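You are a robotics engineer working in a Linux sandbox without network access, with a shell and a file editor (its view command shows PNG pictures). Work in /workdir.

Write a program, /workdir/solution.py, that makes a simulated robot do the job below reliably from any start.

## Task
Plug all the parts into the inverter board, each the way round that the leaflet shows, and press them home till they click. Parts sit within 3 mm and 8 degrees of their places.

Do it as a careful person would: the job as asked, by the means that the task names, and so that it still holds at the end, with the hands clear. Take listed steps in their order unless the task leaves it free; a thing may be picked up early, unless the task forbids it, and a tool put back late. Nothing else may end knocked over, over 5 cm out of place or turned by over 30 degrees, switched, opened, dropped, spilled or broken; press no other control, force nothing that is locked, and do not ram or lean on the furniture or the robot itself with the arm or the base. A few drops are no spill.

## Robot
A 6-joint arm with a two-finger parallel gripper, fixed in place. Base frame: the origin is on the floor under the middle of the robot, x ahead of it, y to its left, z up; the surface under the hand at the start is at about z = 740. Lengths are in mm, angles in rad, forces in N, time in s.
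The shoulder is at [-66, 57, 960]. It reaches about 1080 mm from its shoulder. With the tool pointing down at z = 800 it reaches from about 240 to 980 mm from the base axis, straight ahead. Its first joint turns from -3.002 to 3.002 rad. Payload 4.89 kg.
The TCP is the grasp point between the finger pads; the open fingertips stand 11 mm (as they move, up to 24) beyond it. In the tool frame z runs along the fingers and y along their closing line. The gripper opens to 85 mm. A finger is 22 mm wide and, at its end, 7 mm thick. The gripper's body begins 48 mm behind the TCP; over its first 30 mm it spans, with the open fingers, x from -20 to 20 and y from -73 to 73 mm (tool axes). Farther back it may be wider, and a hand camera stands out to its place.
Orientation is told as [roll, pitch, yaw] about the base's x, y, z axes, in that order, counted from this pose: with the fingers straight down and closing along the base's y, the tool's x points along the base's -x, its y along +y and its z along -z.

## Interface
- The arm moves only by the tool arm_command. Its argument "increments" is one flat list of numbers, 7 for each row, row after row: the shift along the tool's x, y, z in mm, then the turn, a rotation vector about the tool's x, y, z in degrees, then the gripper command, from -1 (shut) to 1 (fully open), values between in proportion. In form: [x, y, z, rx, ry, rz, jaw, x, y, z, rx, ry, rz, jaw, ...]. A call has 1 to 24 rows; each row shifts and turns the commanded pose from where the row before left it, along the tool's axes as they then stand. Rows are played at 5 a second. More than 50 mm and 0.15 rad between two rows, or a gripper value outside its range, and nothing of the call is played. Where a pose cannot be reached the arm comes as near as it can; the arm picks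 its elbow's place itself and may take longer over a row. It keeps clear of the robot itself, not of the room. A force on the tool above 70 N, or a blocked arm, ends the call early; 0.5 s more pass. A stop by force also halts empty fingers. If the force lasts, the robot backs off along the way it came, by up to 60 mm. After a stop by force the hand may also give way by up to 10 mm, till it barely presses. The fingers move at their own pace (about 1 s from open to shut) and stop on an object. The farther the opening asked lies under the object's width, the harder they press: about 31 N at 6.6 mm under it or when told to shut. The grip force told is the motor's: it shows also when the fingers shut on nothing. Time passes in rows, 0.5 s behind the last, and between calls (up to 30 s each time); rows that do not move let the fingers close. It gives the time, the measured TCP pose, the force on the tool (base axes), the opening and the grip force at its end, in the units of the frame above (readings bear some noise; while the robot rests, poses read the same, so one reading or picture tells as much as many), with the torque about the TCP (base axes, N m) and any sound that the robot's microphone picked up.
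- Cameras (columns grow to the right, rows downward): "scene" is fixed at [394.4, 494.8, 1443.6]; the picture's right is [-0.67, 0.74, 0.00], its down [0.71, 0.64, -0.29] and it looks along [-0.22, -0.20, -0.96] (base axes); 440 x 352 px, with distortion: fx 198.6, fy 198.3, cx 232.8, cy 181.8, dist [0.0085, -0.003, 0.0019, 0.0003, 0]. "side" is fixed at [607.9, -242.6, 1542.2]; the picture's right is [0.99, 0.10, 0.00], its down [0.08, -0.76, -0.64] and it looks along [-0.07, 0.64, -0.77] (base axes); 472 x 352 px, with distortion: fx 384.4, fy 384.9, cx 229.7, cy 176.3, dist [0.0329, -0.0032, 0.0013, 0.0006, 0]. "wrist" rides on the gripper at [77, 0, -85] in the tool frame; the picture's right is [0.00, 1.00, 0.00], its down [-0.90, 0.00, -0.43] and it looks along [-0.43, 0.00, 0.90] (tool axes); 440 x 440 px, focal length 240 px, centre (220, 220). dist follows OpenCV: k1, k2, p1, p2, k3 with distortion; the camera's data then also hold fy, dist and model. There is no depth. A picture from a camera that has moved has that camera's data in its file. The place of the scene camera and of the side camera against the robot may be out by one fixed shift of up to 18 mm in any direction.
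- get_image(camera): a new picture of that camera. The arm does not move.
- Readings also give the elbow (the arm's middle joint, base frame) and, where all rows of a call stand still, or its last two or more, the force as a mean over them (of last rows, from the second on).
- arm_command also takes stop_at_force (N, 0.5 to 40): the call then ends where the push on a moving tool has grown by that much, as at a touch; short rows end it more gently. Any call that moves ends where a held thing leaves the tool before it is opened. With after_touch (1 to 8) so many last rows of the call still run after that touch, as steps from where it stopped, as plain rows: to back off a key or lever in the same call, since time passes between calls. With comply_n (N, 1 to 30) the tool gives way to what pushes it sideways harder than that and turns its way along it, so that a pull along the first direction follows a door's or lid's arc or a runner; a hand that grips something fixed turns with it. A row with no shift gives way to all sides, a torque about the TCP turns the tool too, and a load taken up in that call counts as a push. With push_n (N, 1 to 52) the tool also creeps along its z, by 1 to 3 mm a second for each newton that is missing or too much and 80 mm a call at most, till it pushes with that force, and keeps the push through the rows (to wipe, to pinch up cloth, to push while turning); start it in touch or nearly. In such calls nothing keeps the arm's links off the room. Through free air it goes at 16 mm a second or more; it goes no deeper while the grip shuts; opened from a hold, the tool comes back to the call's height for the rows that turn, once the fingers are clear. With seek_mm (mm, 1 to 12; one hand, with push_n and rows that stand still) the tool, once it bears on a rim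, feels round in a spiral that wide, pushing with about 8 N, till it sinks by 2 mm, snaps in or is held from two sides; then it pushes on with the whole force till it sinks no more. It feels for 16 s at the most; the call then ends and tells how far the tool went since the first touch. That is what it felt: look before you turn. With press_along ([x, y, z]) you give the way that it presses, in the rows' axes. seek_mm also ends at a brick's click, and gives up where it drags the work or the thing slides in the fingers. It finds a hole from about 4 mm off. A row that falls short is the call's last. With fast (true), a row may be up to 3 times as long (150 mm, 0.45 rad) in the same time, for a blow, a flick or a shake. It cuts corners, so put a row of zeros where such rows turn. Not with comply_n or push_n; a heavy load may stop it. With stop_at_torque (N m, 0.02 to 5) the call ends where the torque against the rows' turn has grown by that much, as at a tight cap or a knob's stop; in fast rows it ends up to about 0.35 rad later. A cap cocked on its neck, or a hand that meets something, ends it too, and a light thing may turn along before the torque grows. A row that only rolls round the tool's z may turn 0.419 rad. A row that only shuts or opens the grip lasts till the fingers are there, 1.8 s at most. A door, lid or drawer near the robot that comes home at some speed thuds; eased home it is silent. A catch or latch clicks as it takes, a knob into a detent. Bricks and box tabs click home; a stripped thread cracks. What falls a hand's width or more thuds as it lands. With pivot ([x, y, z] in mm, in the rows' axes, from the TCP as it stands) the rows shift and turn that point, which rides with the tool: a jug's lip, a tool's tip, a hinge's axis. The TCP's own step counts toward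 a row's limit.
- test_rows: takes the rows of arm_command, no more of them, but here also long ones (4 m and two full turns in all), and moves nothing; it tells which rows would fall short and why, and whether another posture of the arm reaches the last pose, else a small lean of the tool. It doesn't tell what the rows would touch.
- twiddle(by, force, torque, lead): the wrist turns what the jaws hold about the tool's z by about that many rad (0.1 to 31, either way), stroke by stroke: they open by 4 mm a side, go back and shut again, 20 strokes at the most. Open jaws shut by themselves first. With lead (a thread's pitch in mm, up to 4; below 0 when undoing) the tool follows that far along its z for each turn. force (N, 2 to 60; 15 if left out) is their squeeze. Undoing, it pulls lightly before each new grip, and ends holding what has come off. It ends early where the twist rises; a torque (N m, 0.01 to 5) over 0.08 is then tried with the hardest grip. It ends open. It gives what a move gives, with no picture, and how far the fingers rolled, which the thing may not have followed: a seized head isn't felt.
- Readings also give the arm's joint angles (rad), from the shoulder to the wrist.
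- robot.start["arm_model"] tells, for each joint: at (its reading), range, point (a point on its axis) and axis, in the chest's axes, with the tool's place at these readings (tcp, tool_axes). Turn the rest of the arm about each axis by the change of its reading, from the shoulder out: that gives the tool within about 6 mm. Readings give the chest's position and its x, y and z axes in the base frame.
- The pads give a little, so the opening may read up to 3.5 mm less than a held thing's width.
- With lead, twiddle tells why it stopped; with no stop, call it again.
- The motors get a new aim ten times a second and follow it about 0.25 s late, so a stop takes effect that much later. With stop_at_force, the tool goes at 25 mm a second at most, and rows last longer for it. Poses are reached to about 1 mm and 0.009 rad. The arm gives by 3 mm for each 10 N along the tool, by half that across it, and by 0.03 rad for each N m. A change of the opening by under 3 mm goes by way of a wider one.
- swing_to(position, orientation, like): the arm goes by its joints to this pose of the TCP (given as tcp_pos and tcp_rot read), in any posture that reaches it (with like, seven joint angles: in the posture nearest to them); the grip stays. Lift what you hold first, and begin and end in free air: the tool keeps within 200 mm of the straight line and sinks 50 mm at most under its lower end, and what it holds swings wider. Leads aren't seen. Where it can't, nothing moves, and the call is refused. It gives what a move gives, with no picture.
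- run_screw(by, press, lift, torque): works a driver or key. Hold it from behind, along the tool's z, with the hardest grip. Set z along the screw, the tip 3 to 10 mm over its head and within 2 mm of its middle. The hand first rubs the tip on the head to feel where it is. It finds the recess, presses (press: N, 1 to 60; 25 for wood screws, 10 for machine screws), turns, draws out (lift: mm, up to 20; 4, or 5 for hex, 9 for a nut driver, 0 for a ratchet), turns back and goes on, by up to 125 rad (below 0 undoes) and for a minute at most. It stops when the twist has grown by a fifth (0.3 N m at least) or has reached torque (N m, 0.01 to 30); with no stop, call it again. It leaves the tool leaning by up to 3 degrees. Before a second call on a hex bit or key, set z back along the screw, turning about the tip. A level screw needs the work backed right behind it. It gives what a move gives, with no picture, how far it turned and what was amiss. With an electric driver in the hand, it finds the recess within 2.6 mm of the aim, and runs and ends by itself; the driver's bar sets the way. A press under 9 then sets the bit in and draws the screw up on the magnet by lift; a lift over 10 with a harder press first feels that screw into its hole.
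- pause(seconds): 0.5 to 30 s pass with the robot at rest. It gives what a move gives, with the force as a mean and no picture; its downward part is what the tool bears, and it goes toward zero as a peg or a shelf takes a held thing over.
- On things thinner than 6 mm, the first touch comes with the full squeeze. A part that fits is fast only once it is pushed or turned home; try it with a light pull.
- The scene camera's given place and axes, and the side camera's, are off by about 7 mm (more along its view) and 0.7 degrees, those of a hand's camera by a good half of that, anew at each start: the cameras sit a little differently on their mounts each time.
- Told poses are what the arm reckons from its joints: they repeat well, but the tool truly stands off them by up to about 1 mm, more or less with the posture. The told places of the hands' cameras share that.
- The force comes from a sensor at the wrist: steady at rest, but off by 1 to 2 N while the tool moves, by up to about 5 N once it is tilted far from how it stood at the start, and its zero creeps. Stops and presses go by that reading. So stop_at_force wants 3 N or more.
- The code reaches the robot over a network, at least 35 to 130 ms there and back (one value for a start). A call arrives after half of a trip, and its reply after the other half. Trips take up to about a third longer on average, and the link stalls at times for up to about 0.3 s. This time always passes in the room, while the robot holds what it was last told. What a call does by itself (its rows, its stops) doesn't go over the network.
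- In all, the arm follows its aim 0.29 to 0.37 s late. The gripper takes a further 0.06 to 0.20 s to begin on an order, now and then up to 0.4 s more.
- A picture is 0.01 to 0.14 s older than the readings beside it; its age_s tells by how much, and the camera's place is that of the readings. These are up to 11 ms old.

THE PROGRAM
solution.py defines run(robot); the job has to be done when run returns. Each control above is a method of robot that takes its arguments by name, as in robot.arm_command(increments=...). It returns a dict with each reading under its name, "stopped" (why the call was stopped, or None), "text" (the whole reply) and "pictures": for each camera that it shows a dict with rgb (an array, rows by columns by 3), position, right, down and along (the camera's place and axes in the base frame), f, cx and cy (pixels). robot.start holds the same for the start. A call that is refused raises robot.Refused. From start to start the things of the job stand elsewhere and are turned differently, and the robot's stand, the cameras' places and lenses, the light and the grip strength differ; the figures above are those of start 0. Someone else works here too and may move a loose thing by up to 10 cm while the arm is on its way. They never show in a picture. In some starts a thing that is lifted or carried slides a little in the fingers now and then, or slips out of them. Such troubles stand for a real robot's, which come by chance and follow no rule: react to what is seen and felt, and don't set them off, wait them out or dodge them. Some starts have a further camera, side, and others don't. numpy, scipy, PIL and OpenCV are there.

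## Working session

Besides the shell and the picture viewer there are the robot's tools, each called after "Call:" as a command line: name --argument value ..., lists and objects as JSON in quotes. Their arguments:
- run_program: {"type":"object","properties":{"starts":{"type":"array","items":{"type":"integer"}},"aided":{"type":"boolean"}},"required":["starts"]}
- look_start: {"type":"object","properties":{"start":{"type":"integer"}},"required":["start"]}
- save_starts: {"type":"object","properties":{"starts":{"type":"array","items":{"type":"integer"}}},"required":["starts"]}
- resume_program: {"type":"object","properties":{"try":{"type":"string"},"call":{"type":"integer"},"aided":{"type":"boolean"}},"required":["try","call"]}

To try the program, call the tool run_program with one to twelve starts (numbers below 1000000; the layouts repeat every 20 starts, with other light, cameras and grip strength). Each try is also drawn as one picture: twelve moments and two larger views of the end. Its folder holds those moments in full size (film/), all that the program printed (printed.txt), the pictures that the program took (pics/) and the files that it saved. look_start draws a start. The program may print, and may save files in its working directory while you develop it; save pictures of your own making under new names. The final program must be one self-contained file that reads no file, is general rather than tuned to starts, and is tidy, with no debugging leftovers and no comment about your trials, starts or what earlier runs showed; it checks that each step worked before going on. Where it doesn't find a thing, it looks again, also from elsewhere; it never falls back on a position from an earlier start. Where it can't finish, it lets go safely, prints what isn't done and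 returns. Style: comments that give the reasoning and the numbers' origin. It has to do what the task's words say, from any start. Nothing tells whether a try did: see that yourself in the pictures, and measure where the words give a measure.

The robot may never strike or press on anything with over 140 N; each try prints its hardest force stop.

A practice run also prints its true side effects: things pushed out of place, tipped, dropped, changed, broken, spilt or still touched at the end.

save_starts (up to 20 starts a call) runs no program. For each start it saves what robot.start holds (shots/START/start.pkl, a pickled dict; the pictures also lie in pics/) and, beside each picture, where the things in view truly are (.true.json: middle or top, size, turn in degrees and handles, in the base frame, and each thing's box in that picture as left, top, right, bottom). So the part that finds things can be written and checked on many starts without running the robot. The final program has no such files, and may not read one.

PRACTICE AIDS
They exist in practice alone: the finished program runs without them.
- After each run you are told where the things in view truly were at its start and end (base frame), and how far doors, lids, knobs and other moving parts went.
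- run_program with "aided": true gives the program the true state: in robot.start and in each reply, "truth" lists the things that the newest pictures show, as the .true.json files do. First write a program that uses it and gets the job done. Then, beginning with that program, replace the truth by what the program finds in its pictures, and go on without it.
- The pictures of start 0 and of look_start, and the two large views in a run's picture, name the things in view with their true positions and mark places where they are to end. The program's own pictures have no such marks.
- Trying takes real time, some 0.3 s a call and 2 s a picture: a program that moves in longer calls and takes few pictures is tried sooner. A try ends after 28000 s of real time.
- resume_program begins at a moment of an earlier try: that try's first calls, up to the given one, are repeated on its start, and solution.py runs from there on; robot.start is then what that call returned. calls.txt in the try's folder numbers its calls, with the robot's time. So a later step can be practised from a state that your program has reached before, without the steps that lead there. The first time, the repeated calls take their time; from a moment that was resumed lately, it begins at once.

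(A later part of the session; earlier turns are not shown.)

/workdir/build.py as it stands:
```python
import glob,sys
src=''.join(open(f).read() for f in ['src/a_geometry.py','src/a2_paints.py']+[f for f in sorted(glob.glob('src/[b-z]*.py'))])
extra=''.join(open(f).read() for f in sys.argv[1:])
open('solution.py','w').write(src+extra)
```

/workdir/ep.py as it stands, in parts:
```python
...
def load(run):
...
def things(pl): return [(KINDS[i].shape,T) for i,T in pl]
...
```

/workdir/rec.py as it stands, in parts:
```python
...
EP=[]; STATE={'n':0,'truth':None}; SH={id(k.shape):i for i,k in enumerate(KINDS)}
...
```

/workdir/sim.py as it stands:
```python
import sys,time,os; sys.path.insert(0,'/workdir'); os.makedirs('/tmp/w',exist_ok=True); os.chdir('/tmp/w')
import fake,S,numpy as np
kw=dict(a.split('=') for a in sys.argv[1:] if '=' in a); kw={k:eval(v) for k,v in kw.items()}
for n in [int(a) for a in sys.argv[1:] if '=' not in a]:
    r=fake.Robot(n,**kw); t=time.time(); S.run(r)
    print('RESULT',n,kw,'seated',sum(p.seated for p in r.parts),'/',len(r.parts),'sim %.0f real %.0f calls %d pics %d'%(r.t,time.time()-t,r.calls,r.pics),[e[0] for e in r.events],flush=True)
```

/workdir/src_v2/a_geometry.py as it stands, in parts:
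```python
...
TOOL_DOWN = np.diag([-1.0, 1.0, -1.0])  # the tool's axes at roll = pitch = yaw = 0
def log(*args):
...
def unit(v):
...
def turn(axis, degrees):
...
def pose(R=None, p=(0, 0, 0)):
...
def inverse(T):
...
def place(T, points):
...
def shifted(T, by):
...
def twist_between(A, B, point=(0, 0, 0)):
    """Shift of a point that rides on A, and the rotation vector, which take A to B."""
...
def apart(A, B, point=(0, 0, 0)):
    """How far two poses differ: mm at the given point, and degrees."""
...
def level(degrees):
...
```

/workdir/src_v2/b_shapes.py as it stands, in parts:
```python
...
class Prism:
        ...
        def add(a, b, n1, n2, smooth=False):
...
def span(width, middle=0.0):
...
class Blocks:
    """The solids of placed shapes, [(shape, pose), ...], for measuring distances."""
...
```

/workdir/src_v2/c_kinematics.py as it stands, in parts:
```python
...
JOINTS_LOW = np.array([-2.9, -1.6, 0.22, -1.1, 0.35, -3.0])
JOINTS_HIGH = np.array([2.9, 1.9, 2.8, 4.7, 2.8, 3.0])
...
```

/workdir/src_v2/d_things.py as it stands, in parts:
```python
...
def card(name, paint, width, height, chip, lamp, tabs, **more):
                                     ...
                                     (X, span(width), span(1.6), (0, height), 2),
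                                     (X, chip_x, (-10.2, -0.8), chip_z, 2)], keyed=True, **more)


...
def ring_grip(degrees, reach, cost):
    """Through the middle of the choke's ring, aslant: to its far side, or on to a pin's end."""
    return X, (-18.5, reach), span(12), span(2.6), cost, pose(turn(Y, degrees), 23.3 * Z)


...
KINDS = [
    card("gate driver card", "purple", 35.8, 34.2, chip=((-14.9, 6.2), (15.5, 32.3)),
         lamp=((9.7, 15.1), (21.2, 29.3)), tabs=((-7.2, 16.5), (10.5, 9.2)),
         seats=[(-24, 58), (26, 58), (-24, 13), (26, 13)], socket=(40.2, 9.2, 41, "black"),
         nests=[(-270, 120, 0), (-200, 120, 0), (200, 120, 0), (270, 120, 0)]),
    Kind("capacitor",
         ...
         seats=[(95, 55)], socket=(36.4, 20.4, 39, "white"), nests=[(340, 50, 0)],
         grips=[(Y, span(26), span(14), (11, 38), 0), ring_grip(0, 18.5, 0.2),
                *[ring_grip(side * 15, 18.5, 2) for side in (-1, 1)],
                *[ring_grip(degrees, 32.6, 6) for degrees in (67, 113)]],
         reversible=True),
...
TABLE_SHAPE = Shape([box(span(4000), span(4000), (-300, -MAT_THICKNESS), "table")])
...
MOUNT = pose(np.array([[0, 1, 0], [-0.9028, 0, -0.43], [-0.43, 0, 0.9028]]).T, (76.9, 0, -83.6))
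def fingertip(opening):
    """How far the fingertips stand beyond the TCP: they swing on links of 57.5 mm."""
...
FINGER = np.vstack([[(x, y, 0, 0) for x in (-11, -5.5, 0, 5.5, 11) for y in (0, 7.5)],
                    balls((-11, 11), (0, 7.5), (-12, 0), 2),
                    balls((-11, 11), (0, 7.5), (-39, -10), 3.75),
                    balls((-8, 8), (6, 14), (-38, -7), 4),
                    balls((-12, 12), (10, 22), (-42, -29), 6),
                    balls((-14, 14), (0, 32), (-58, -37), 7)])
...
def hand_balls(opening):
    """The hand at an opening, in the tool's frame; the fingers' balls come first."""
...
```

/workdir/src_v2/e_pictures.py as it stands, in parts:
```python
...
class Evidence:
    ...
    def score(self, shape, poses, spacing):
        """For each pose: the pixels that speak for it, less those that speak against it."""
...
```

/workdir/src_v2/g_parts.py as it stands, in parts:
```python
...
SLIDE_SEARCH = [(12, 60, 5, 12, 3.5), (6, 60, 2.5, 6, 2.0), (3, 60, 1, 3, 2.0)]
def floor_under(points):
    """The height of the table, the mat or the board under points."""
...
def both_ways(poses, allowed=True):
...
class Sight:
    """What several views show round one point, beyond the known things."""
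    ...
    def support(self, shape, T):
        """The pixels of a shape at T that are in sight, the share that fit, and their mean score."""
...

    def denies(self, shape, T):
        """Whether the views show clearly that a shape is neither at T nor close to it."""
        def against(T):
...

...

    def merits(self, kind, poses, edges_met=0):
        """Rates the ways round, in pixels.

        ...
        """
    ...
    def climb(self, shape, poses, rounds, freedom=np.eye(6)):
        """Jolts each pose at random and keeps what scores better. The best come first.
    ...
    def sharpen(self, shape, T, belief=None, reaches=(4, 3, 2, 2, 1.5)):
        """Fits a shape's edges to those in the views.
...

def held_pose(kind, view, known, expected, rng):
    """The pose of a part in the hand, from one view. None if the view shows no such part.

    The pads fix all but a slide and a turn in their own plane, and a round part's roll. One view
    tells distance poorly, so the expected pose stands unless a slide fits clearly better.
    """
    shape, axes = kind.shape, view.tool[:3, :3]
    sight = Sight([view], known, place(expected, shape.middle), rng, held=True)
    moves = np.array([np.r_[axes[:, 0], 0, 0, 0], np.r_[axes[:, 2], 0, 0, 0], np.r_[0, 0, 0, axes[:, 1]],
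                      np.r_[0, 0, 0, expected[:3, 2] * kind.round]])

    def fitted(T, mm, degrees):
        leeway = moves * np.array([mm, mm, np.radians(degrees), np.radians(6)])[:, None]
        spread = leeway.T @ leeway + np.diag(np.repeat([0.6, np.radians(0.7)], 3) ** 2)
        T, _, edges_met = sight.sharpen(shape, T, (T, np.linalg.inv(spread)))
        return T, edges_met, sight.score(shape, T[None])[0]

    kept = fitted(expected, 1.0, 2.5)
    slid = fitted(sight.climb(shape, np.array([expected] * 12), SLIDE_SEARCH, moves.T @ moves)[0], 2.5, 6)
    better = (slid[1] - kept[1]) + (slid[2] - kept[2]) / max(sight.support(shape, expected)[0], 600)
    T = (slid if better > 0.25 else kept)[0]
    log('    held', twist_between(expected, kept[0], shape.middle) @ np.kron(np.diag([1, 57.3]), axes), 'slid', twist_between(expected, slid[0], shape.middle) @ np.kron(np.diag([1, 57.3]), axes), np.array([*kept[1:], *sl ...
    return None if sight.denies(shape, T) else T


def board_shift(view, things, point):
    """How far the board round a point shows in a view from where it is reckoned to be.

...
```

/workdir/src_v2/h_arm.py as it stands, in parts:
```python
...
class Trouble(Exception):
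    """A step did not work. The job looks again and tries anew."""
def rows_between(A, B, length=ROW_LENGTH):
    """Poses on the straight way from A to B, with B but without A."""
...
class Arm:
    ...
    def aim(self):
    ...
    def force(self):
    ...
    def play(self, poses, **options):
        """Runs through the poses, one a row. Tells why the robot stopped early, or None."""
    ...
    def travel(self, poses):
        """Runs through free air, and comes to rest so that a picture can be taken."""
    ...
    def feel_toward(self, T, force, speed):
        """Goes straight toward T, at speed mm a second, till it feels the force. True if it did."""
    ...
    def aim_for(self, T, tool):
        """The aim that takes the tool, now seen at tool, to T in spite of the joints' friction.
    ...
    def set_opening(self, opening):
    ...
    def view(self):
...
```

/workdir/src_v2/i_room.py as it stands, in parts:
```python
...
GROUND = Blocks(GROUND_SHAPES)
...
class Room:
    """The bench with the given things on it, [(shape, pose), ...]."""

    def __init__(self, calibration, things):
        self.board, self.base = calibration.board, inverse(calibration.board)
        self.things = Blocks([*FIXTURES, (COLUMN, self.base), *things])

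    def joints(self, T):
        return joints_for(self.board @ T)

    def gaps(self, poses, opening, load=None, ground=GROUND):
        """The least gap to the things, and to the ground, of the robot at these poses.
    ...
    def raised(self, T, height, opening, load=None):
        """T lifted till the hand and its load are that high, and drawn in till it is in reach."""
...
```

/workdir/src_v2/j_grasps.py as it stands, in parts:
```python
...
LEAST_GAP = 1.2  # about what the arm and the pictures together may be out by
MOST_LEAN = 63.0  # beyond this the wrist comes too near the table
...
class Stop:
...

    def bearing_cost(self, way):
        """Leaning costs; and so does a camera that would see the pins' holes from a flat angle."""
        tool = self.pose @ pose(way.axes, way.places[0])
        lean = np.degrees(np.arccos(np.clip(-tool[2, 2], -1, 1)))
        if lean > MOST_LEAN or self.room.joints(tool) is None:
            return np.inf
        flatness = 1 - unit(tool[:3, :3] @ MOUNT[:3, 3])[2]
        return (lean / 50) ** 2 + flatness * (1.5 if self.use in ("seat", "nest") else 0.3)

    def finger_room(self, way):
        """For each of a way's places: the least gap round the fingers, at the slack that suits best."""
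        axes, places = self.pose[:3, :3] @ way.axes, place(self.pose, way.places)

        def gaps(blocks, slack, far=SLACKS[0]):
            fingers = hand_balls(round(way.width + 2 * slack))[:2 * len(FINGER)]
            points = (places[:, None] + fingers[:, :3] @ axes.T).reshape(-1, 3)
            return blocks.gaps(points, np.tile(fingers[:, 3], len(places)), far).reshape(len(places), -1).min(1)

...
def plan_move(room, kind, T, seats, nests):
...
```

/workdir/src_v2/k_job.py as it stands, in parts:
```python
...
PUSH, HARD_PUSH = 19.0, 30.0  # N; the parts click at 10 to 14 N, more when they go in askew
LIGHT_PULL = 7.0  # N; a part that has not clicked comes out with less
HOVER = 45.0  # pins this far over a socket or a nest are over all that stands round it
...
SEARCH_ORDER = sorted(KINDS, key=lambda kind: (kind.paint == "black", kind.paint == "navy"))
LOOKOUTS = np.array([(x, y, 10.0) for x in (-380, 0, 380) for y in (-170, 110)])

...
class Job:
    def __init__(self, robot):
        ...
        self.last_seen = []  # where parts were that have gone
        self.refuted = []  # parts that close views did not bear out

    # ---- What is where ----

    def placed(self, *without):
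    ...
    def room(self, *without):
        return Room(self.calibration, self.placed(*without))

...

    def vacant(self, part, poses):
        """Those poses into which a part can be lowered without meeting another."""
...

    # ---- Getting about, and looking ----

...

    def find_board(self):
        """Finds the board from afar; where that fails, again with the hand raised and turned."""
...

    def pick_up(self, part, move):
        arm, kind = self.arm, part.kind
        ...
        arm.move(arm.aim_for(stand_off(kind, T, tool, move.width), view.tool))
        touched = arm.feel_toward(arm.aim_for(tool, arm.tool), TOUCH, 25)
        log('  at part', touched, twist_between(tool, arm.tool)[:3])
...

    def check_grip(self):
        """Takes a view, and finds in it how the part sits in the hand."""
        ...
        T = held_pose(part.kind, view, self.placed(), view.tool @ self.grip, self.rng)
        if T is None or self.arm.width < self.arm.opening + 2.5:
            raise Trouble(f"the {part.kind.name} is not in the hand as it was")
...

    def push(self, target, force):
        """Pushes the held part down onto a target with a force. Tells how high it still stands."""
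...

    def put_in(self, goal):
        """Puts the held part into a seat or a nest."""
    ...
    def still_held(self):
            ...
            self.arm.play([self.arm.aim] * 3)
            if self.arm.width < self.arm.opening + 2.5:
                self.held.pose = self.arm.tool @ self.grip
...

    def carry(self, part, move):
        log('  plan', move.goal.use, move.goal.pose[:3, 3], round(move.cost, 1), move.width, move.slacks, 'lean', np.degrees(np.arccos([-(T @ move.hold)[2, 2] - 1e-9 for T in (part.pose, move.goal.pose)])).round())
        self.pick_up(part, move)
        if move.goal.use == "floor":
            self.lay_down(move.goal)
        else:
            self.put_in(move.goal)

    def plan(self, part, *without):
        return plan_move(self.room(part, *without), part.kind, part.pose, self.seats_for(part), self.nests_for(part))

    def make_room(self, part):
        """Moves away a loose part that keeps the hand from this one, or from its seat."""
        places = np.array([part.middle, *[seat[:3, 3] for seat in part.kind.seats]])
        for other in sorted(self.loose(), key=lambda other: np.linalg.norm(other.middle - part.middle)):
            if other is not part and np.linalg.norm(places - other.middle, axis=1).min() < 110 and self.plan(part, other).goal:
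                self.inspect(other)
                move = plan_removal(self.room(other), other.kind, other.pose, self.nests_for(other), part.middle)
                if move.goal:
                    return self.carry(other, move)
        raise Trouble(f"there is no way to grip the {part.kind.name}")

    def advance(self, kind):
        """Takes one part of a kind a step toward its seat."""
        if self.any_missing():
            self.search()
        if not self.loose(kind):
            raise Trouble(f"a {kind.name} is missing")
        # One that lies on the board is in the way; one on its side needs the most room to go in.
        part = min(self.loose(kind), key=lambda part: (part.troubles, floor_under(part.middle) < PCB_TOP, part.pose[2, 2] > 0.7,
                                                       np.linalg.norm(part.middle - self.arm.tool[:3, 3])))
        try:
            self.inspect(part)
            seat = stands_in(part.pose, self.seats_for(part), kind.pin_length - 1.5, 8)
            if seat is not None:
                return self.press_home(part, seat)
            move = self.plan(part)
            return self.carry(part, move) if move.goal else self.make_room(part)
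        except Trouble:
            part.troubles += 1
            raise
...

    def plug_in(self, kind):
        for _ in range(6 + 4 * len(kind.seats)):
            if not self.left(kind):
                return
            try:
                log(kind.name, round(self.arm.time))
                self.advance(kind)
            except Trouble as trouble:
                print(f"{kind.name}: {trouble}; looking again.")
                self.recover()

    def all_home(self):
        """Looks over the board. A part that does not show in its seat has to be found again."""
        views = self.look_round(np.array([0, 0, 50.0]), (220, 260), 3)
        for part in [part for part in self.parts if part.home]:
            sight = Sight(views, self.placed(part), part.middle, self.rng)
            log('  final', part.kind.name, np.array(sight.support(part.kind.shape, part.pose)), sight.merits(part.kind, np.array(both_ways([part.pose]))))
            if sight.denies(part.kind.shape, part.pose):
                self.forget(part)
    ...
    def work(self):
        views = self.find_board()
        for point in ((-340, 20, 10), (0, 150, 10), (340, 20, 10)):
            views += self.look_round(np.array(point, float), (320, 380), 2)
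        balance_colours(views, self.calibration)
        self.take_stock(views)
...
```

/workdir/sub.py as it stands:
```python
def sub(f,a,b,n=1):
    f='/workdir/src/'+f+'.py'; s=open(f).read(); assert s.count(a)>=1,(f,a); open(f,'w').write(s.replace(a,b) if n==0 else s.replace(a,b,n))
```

```bash
cd /workdir; export OMP_NUM_THREADS=1; cat > e1.py <<'EOF'
from sub import sub
import re
def between_marks(f,a,b,new):
    p='/workdir/src/'+f+'.py'; s=open(p).read(); i=s.index(a); j=s.index(b,i) if b else len(s); open(p,'w').write(s[:i]+new+s[j:])

# ---- held pose
between_marks('g_parts','def held_pose','def board_shift','''def held_pose(kind, view, known, expected, rng):
    """The pose of a part in the hand, from one view. None if the view shows no such part.

    The pads fix all but a slide and a turn in their own plane, and a round part's roll. One view
    tells distance poorly, so the fit is tied to the expected pose unless the view is against it.
    """
    shape, (x, y, z) = kind.shape, view.tool[:3, :3].T
    sight = Sight([view], known, place(expected, shape.middle), rng, held=True)
    moves = np.array([np.r_[x, 0, 0, 0], np.r_[z, 0, 0, 0], np.r_[0, 0, 0, y],
                      np.r_[0, 0, 0, expected[:3, 2] * kind.round]])
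    leeway = moves * np.array([1.5, 1.5, np.radians(3), np.radians(6)])[:, None]
    firmness = np.linalg.inv(leeway.T @ leeway + np.diag(np.repeat([0.6, np.radians(0.7)], 3) ** 2))
    if sight.against(shape, expected):
        expected = sight.climb(shape, np.array([expected] * 12), SLIDE_SEARCH, moves.T @ moves)[0]
    # Edges catch only from close by: so also start from where a slide would take it, and from
    # beside a card's thin edge.
    fits = [sight.sharpen(shape, shifted(expected, by), (expected, firmness))
            for by in (0, -3.5 * Z, 3.5 * z, 0.7 * y, -0.7 * y)]
    poses, edges_met = np.array([fit[0] for fit in fits]), np.array([fit[2] for fit in fits])
    merits = edges_met + sight.score(shape, poses) / max(sight.support(shape, expected)[0], 600)
    merits[0] += 0.05
    T = poses[merits.argmax()]
    log('    held', twist_between(expected, T, shape.middle) @ np.kron(np.diag([1, 57.3]), view.tool[:3, :3]), merits, np.array(sight.support(shape, T)))
    return None if sight.denies(shape, T) else T


''')
between_marks('g_parts','    def denies','    def merits','''    def against(self, shape, T):
        """Whether enough of a shape at T is in sight, and hardly any of it fits."""
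        seen, fitting, gain = self.support(shape, T)
        return seen > 200 and fitting + gain < 0.4

    def denies(self, shape, T):
        """Whether the views show clearly that a shape is neither at T nor close to it."""
        return (self.against(shape, T) and
                self.against(shape, self.climb(shape, np.array([T] * 12), SLIDE_SEARCH)[0]))

''')

# ---- things
sub('d_things','return X, (-18.5, reach)','return X, (-19, reach)')
sub('d_things','(Y, span(26), span(14), (11, 38), 0), ring_grip(0, 18.5, 0.2)','(Y, span(26), span(16), (11, 38), 0), ring_grip(0, 19, 0.2)')
sub('d_things','ring_grip(side * 15, 18.5, 2)','ring_grip(side * 15, 19, 2)')
sub('d_things','ring_grip(degrees, 32.6, 6)','ring_grip(degrees, 32.4, 6)')
sub('d_things','''(X, chip_x, (-10.2, -0.8), chip_z, 2)], keyed''','''(X, chip_x, (-10.2, -0.8), chip_z, 2),
                                     (Z, chip_x, (-10.2, -0.8), chip_z, 4)], keyed''')

# ---- room, grasps
sub('i_room','''    """The bench with the given things on it, [(shape, pose), ...]."""

    def __init__(self, calibration, things):
        self.board, self.base = calibration.board, inverse(calibration.board)
''','''    """The bench with the given things on it, [(shape, pose), ...].

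    mishaps: tool poses at which a step has failed.
    """

    def __init__(self, calibration, things, mishaps=()):
        self.board, self.base, self.mishaps = calibration.board, inverse(calibration.board), mishaps
''')
sub('i_room','''    def gaps(self, poses, opening, load=None, ground=GROUND):''','''    def mishaps_at(self, T):
        return sum(np.less(apart(T, other), (30, 25)).all() for other in self.mishaps)

    def gaps(self, poses, opening, load=None, ground=GROUND):''')
between_marks('j_grasps','    def bearing_cost','    def finger_room','''    def bearing_cost(self, way):
        """What the hand's bearing costs.

        Against it count a lean, a camera that sees the pins' holes from a flat angle, a joint with
        no room left for lining up, and each earlier failure with much the same bearing.
        """
        tool = self.pose @ pose(way.axes, way.places[0])
        lean = np.degrees(np.arccos(np.clip(-tool[2, 2], -1, 1)))
        joints = self.room.joints(tool) if lean < MOST_LEAN else None
        if joints is None:
            return np.inf
        flatness = 1 - unit(tool[:3, :3] @ MOUNT[:3, 3])[2]
        cramped = max(1 - np.min([joints - JOINTS_LOW, JOINTS_HIGH - joints]) / 0.15, 0)
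        return ((lean / 50) ** 2 + flatness * (1.5 if self.use in ("seat", "nest") else 0.3) +
                3 * cramped + 2 * self.room.mishaps_at(tool))

''')
open('src/j_grasps.py','a').write('''

def elbow_room(room, kind, point):
    """How much of the space round a part that lies at a point is free, from 0 to 1."""
    ring = np.array([level(degrees) for degrees in range(0, 360, 20)])
    foot = np.r_[point[:2], floor_under(point)]
    points = np.vstack([foot + ring * (kind.shape.radius + out) + up * Z for out, up in ((0, 7), (12, 7), (20, 25))])
    return np.maximum(room.things.gaps(points, 0, 6), 0).mean() / 6


def plan_nudge(room, kind, T, rng):
    """A push with the shut fingers that slides a part to where it has more room round it.

    Gives the tool's poses at the start and at the end of the push, or None.
    """
    own, fingers = Blocks([(kind.shape, T)]), hand_balls(0)[:2 * len(FINGER)]
    skin, middle = place(T, kind.shape.skin(3.5)[0][:, :3]), place(T, kind.shape.middle)
    steps = np.arange(0, 130, 2.0)

    def swept(blocks, points, radii, along):
        """The least gap of some balls at each step along a direction."""
        moved = (points + steps[:, None, None] * along).reshape(-1, 3)
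        return blocks.gaps(moved, np.resize(radii, len(moved)), 4).reshape(len(steps), -1).min(1)

    def run(clear):
        """How far it stays clear, in mm; negative if it never is."""
        return 2 * (np.argmin(np.r_[clear, False]) - 1)

    options = []
    for degrees in range(0, 360, 15):
        along = level(degrees)
        gaps = swept(room.things, skin + 2 * Z, 0, along)
        slide = min(run(gaps > min(gaps[0], 0) - 1) + 6, 70)
        for _ in range(40):
            lean, aside, share = rng.choice([0, 15, 30]), rng.uniform(-8, 8), rng.random() ** 2
            axes = turn(level(rng.uniform(0, 360)), lean) @ turn(Z, degrees + 90 * rng.integers(2)) @ TOOL_DOWN
            tip = middle - (kind.shape.radius + 25) * along + aside * level(degrees + 90)
            tool = pose(axes, tip - fingertip(0) * axes[:, 2])
            # The fingers' lowest corner goes between the part's foot and its top.
            height = np.interp(share, (0, 1), (skin[:, 2].min() + 2, skin[:, 2].max() - 3))
            tool[2, 3] += height - place(tool, fingers[:, :3])[:, 2].min()
            balls_there = place(tool, fingers[:, :3]), fingers[:, 3]
            to_own = swept(own, *balls_there, along)
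            behind = run(to_own > 2)
            if behind < 0 or to_own.min() > -2:
                continue
            gaps = np.minimum(*(swept(blocks, *balls_there, along) for blocks in (room.things, GROUND)))
            length = min(run(gaps[behind // 2:] > LEAST_GAP) - 4, slide)
            if length >= 6:
                merit = (elbow_room(room, kind, middle + length * along) + length / 400 -
                         0.05 * (share + lean / 30 + abs(aside) / 8))
                options.append((merit, shifted(tool, behind * along), (length + 4) * along))
    for _, tool, shift in sorted(options, key=lambda option: -option[0] + 0.2 * room.mishaps_at(option[1])):
        for start in both_ways([tool]):
            end, above = shifted(start, shift), shifted(start, 60 * Z)
            rows = [*rows_between(above, start, 8), *rows_between(start, end, 8)]
            if min(*room.gaps(rows, 0), swept(own, place(start, fingers[:, :3]), fingers[:, 3], Z).min()) > 1:
                return start, end
    return None
''')

# ---- job
sub('k_job','''        self.refuted = []  # parts that close views did not bear out
''','''        self.refuted = []  # parts that close views did not bear out
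        self.mishaps = []  # tool poses at which a step has failed
''')
sub('k_job','return Room(self.calibration, self.placed(*without))','return Room(self.calibration, self.placed(*without), self.mishaps)')
between_marks('k_job','    def vacant','    # ---- Getting about','''    def vacant(self, poses, part, *without):
        """Those poses into which a part can be lowered without meeting another."""
        others = Blocks([(TABLE_SHAPE, pose()), *self.placed(part, *without)])
        skin = part.kind.shape.skin(3.5)[0][:, :3]
        return [T for T in poses
                if min(others.gaps(place(T, skin) + height * Z, 0, 3).min() for height in (8, 25, HOVER)) > 2]

    def seats_for(self, part, *without):
        return both_ways(self.vacant(part.kind.seats, part, *without), part.kind.reversible)

    def nests_for(self, part):
        return both_ways(self.vacant(part.kind.nests, part), not part.kind.keyed)

''')
between_marks('k_job','        touched = arm.feel_toward(arm.aim_for(tool','    def check_grip','''        self.reach_down(arm.aim_for(tool, arm.tool))
        grip = inverse(arm.tool) @ T
        arm.set_opening(max(move.width - SQUEEZE, 0))
        width = arm.width
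        log('  width', arm.width, move.width, arm.force)
        if not -4 < width - move.width < 3:
            arm.set_opening(opening)
            raise Trouble(f"the fingers shut at {width:.0f} mm, not on the {kind.name}")
        # The pads have centred and squared the part. Told to shut, they grip it hardest.
        planned = inverse(move.hold)
        self.held, self.grip = part, shifted(planned, twist_between(planned, grip, kind.shape.middle)[:3] * (1, 0, 1))
        arm.set_opening(0)
        arm.move(shifted(arm.aim, (kind.pin_length + 10) * Z), 6)

''')
sub('k_job','''    def pick_up(self, part, move):''','''    def reach_down(self, tool):
        """Lowers the fingers beside a part. A stop at speed may be a mere jolt, so it tries again slowly."""
        arm = self.arm
        for speed in (25, 8):
            touched = arm.feel_toward(tool, TOUCH, speed)
            log('  at part', touched, twist_between(tool, arm.tool)[:3])
            if apart(arm.tool, tool)[0] < 2.5:
                return
        if apart(arm.tool, tool)[0] > 3.5:
            raise Trouble("the fingers met something on the way down")

    def pick_up(self, part, move):''')
sub('k_job','if T is None or self.arm.width < self.arm.opening + 2.5:','if T is None or self.arm.width < EMPTY:')
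sub('k_job','if self.arm.width < self.arm.opening + 2.5:','if self.arm.width < EMPTY:')
between_marks('k_job','    def push(self','    def put_in','''    def height_over(self, target):
        return (self.arm.tool @ self.grip)[2, 3] - target[2, 3]

    def feel_in(self, target, force):
        """Feels round for the holes, and pushes on into them."""
        arm = self.arm
        stopped = arm.play([arm.aim], push_n=force, seek_mm=4, press_along=(-arm.aim[2, :3]).tolist())
        log('  seek', stopped[:90] if stopped else None, arm.clicked, twist_between(target, arm.tool @ self.grip) * np.repeat([1, 57.3], 3), arm.force)
        arm.play([arm.tool])

    def push_till_click(self):
        """Pushes step by step: under a long hard push the part would be driven up between the pads."""
        arm = self.arm
        before = arm.tool @ self.grip
        # The arm gives by 0.3 to 0.6 mm for each newton, so these come to 30 N or more.
        for step in (7, 4, 4, 4):
            arm.feel_toward(shifted(arm.aim, -step * Z), HARD_PUSH, 10)
            log('  pushed', arm.clicked, -self.height_over(before), arm.force)
            if arm.clicked or arm.force[2] > HARD_PUSH or self.height_over(before) < -CLICK_TRAVEL - 2:
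                break
        arm.play([arm.tool])
        if not arm.clicked:
            # Then the part has stayed where it was, and the fingers have slid down it.
            self.grip = inverse(arm.tool) @ shifted(arm.tool @ self.grip, -self.height_over(before) * Z)

    def push_in(self, target, clicks):
        """Puts the pins into their holes; in a socket it pushes on to the click. True if it went home."""
        arm, entered = self.arm, self.held.kind.pin_length - 2.5
        arm.clicked = False
        log('  before touch', twist_between(target, arm.tool @ self.grip) * np.repeat([1, 57.3], 3))
        # So far that it touches also if the part sits higher in the hand than it seems to.
        touched = arm.feel_toward(shifted(arm.aim, -(self.height_over(target) + 9) * Z), TOUCH + 1, 10)
        log('  touch', touched, arm.clicked, twist_between(target, arm.tool @ self.grip) * np.repeat([1, 57.3], 3), arm.force)
        if not clicks:
            if self.height_over(target) > entered:
                self.feel_in(target, TOUCH + 4)
            return self.height_over(target) < entered
        if not arm.clicked and self.height_over(target) > entered:
            self.feel_in(target, PUSH)
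        if not arm.clicked and self.height_over(target) < entered:
            self.push_till_click()
        return arm.clicked

''')
sub('k_job','''LIGHT_PULL =''','''CLICK_TRAVEL = 3.0  # from where a socket's catch begins to bear till the part is home
EMPTY = 5.0  # fingers that shut farther than this hold no part
LIGHT_PULL =''')
between_marks('k_job','    def carry','    def advance','''    def carry(self, part, move):
        log('  plan', move.goal.use, move.goal.pose[:3, 3], round(move.cost, 1), move.width, move.slacks, 'lean', np.degrees(np.arccos([-(T @ move.hold)[2, 2] - 1e-9 for T in (part.pose, move.goal.pose)])).round())
        start = part.pose
        try:
            self.pick_up(part, move)
            if move.goal.use == "floor":
                self.lay_down(move.goal)
            else:
                self.put_in(move.goal)
        except Trouble:
            self.mishaps += [T @ move.hold for T in (start, move.goal.pose)[:1 + bool(self.held)]]
            raise

    def nudge(self, part):
        """Slides a part that can't be gripped to a freer place. It is then looked for anew."""
        arm = self.arm
        push = plan_nudge(self.room(part), part.kind, part.pose, self.rng)
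        if push is None:
            raise Trouble(f"the fingers can't get at the {part.kind.name}")
        start, end = push
        log('  nudge', start[:3, 3], (end - start)[:3, 3], start[:3, 2])
        self.mishaps.append(start)
        arm.set_opening(0)
        self.go(self.room().raised(start, place(part.pose, part.kind.shape.corners)[:, 2].max() + 12, 0))
        self.reach_down(start)
        touched = arm.feel_toward(end, 2 * TOUCH, 25)
        log('  nudged', touched, (arm.tool - start)[:3, 3])
        part.pose = shifted(part.pose, (arm.tool - start)[:3, 3] * (1, 1, 0))
        self.forget(part)
        arm.move(shifted(arm.aim, 3 * unit((start - end)[:3, 3])))
        self.withdraw()

    def plan(self, part, *without):
        return plan_move(self.room(part, *without), part.kind, part.pose, self.seats_for(part, *without),
                         self.nests_for(part))

    def make_room(self, part):
        """Moves away a loose part that keeps the hand from this one or its seat; or else this one."""
        places = np.array([part.middle, *[seat[:3, 3] for seat in part.kind.seats]])
        near = [other for other in self.loose()
                if other is not part and np.linalg.norm(places - other.middle, axis=1).min() < 110]
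        culprit = part
        if near and self.plan(part, *near).goal:
            near.sort(key=lambda other: np.linalg.norm(places - other.middle, axis=1).min())
            culprit = next((other for other in near if self.plan(part, other).goal), near[0])
            self.inspect(culprit)
        move = plan_removal(self.room(culprit), culprit.kind, culprit.pose, self.nests_for(culprit), part.middle)
        return self.carry(culprit, move) if move.goal else self.nudge(culprit)

''')
between_marks('k_job','    def plug_in','    def all_home','''    def plug_in(self, kind):
        failures = 0
        for _ in range(10 + 4 * len(kind.seats)):
            if not self.left(kind):
                return
            try:
                log(kind.name, round(self.arm.time))
                if failures and failures % 3 == 0:
                    # Things may no longer be where they are thought to be.
                    self.take_stock(self.survey())
                self.advance(kind)
                failures = 0
            except Trouble as trouble:
                print(f"{kind.name}: {trouble}; looking again.")
                failures += 1
                self.recover()

''')
sub('k_job','''        views = self.find_board()
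        for point in ((-340, 20, 10), (0, 150, 10), (340, 20, 10)):
            views += self.look_round(np.array(point, float), (320, 380), 2)
''','''        views = self.find_board() + self.survey()
''')
sub('k_job','''    def find_board(self):''','''    def survey(self):
        return [view for point in SURVEY_POINTS for view in self.look_round(point, (320, 380), 2)]

    def find_board(self):''')
sub('k_job','''LOOKOUTS =''','''SURVEY_POINTS = np.array([(-340, 20, 10.0), (0, 150, 10), (340, 20, 10)])
LOOKOUTS =''')
EOF
python3 e1.py; python3 build.py; (python3 sim.py 15 > s15.txt 2>&1 & python3 sim.py 5 slip=0.02 slide=0.02 seed=2 > s5.txt 2>&1; wait); grep -h "again\|nudge\|RESULT\|sim\]\|Error\|line " s15.txt s5.txt
```

```text
RESULT 15 {} seated 15 / 15 sim 740 real 67 calls 375 pics 115 []
      [sim] slide
      [sim] slide
      [sim] slide
      [sim] fell capacitor [8.0 7.0]
      [sim] touch hand ball 93 at [-99.0 -45.0 78.0]
      [sim] slide
ring choke: the ring choke would not go in; looking again.
RESULT 5 {'slip': 0.02, 'slide': 0.02, 'seed': 2} seated 15 / 15 sim 750 real 68 calls 405 pics 133 ['slide', 'slide', 'slide', 'fell', 'touch', 'slide']
```

```bash
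cd /workdir; export OMP_NUM_THREADS=1; cat > t.py <<'EOF'
from ep import *
import time
run='013_start15'; EP,cal=load(run)
f=[e for e in EP if e[0]=='fit' and KINDS[e[2]].name=='fuse' and abs(e[3][2][0]+26)<5 and e[1]>300][2]; k=KINDS[f[2]]; T=f[5]['pose']; print(T)
room=Room(cal,things(f[3][1]))
t=time.time(); m=plan_move(room,k,T,both_ways(k.seats),both_ways(k.nests)); print(m.goal,m.cost,time.time()-t)
m=plan_removal(room,k,T,both_ways(k.nests),T[:3,3]); print(m.goal,m.cost,time.time()-t)
for s in range(4):
    t=time.time(); a,b=plan_nudge(room,k,T,np.random.default_rng(s)); print(place(a,(0,0,fingertip(0))),(b-a)[:3,3],a[:3,2],a[:3,1],time.time()-t)
EOF
python3 t.py
cat > stress.py <<'EOF'


# ---- dev stress: drops parts on purpose ----
SR=np.random.default_rng(); DROPPED=set(); P_DROP,P_NOPUSH=0.45,0.12
_put=Job.put_in
def _p(self,goal):
    key=(self.held.kind.name,tuple(goal.pose[:2,3]))
    if goal.use=='seat' and key not in DROPPED and SR.random()<P_DROP:
        DROPPED.add(key); arm=self.arm
        T=shifted(goal.pose,(self.held.kind.pin_length+HOVER)*Z)@inverse(self.grip)
        route=self.room().route(arm.aim,T,self.opening(),self.load())
        if route:
            over=[i for i,R in enumerate(route) if np.abs((R@self.grip)[:2,3]/(150,100)).max()<1]
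            i=SR.choice(over) if over and SR.random()<0.75 else SR.integers(len(route))
            arm.travel(route[:i+1]); w=arm.width
            log('DROP',(arm.tool@self.grip)[:3,3]); arm.set_opening(min(w+8,85)); arm.play([arm.aim]*3); arm.set_opening(0) if arm.width<w+20 else None
            raise Trouble('dropped on purpose')
    return _put(self,goal)
Job.put_in=_p
_pc=Job.push_till_click
def _c(self):
    if SR.random()<P_NOPUSH or getattr(self,'nopush',None) is self.held: self.nopush=self.held; log('NOPUSH'); return
    _pc(self)
Job.push_till_click=_c
EOF
cat build.py
```

```text
[[  0.04  -0.05  -1.   -20.86]
 [  1.    -0.01   0.04 112.69]
 [ -0.02  -1.     0.05   3.51]
 [  0.     0.     0.     1.  ]]
None 40 0.6406259536743164
None inf 0.7519385814666748
[-59.47 100.3    2.25] [71.48 19.15  0.  ] [ 0.  0. -1.] [-0.97 -0.26  0.  ] 3.332212209701538
[-59.25 107.19   2.21] [71.48 19.15  0.  ] [ 0.  0. -1.] [-0.97 -0.26  0.  ] 3.2889130115509033
[-59.42 107.82   2.38] [71.48 19.15  0.  ] [ 0.  0. -1.] [-0.97 -0.26  0.  ] 3.2552154064178467
[-58.04 102.68   2.39] [71.48 19.15  0.  ] [ 0.  0. -1.] [-0.97 -0.26  0.  ] 3.1069984436035156
import glob,sys
src=''.join(open(f).read() for f in ['src/a_geometry.py','src/a2_paints.py']+[f for f in sorted(glob.glob('src/[b-z]*.py'))])
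extra=''.join(open(f).read() for f in sys.argv[1:])
open('solution.py','w').write(src+extra)
```

```bash
cd /workdir; ls; wc -l src/*; cat build.py
```

```text
S.py
__pycache__
base0.py
base1.py
board.pkl
board2.pkl
board3.pkl
build.py
cal.pkl
calls.py
colours.py
dbg.py
devlib.py
dv.py
e1.py
ep.py
fake.py
fitboard.py
fitleaf.py
fitparts.py
h1.pkl
h2.pkl
heldstat.py
lay.py
parts.pkl
pics
rec.py
rect.py
rect2.py
rect3.py
rp.py
runs
s15.txt
s5.txt
sh.py
shots
sim.py
solution.py
src
src_old
src_v1
src_v2
start0
stats.py
stress.py
sub.py
t.py
t1.py
t2.py
t3.py
test_cal.py
test_cal2.py
test_fit.py
test_fit2.py
test_held.py
test_plan.py
test_rough.py
test_stock.py
v
zoom.py
    43 src/a2_paints.py
    82 src/a_geometry.py
   213 src/b_shapes.py
    51 src/c_kinematics.py
   239 src/d_things.py
   259 src/e_pictures.py
   140 src/f_board.py
   244 src/g_parts.py
   112 src/h_arm.py
   162 src/i_room.py
   288 src/j_grasps.py
   570 src/k_job.py
  2403 total
import glob,sys
src=''.join(open(f).read() for f in ['src/a_geometry.py','src/a2_paints.py']+[f for f in sorted(glob.glob('src/[b-z]*.py'))])
extra=''.join(open(f).read() for f in sys.argv[1:])
open('solution.py','w').write(src+extra)
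```

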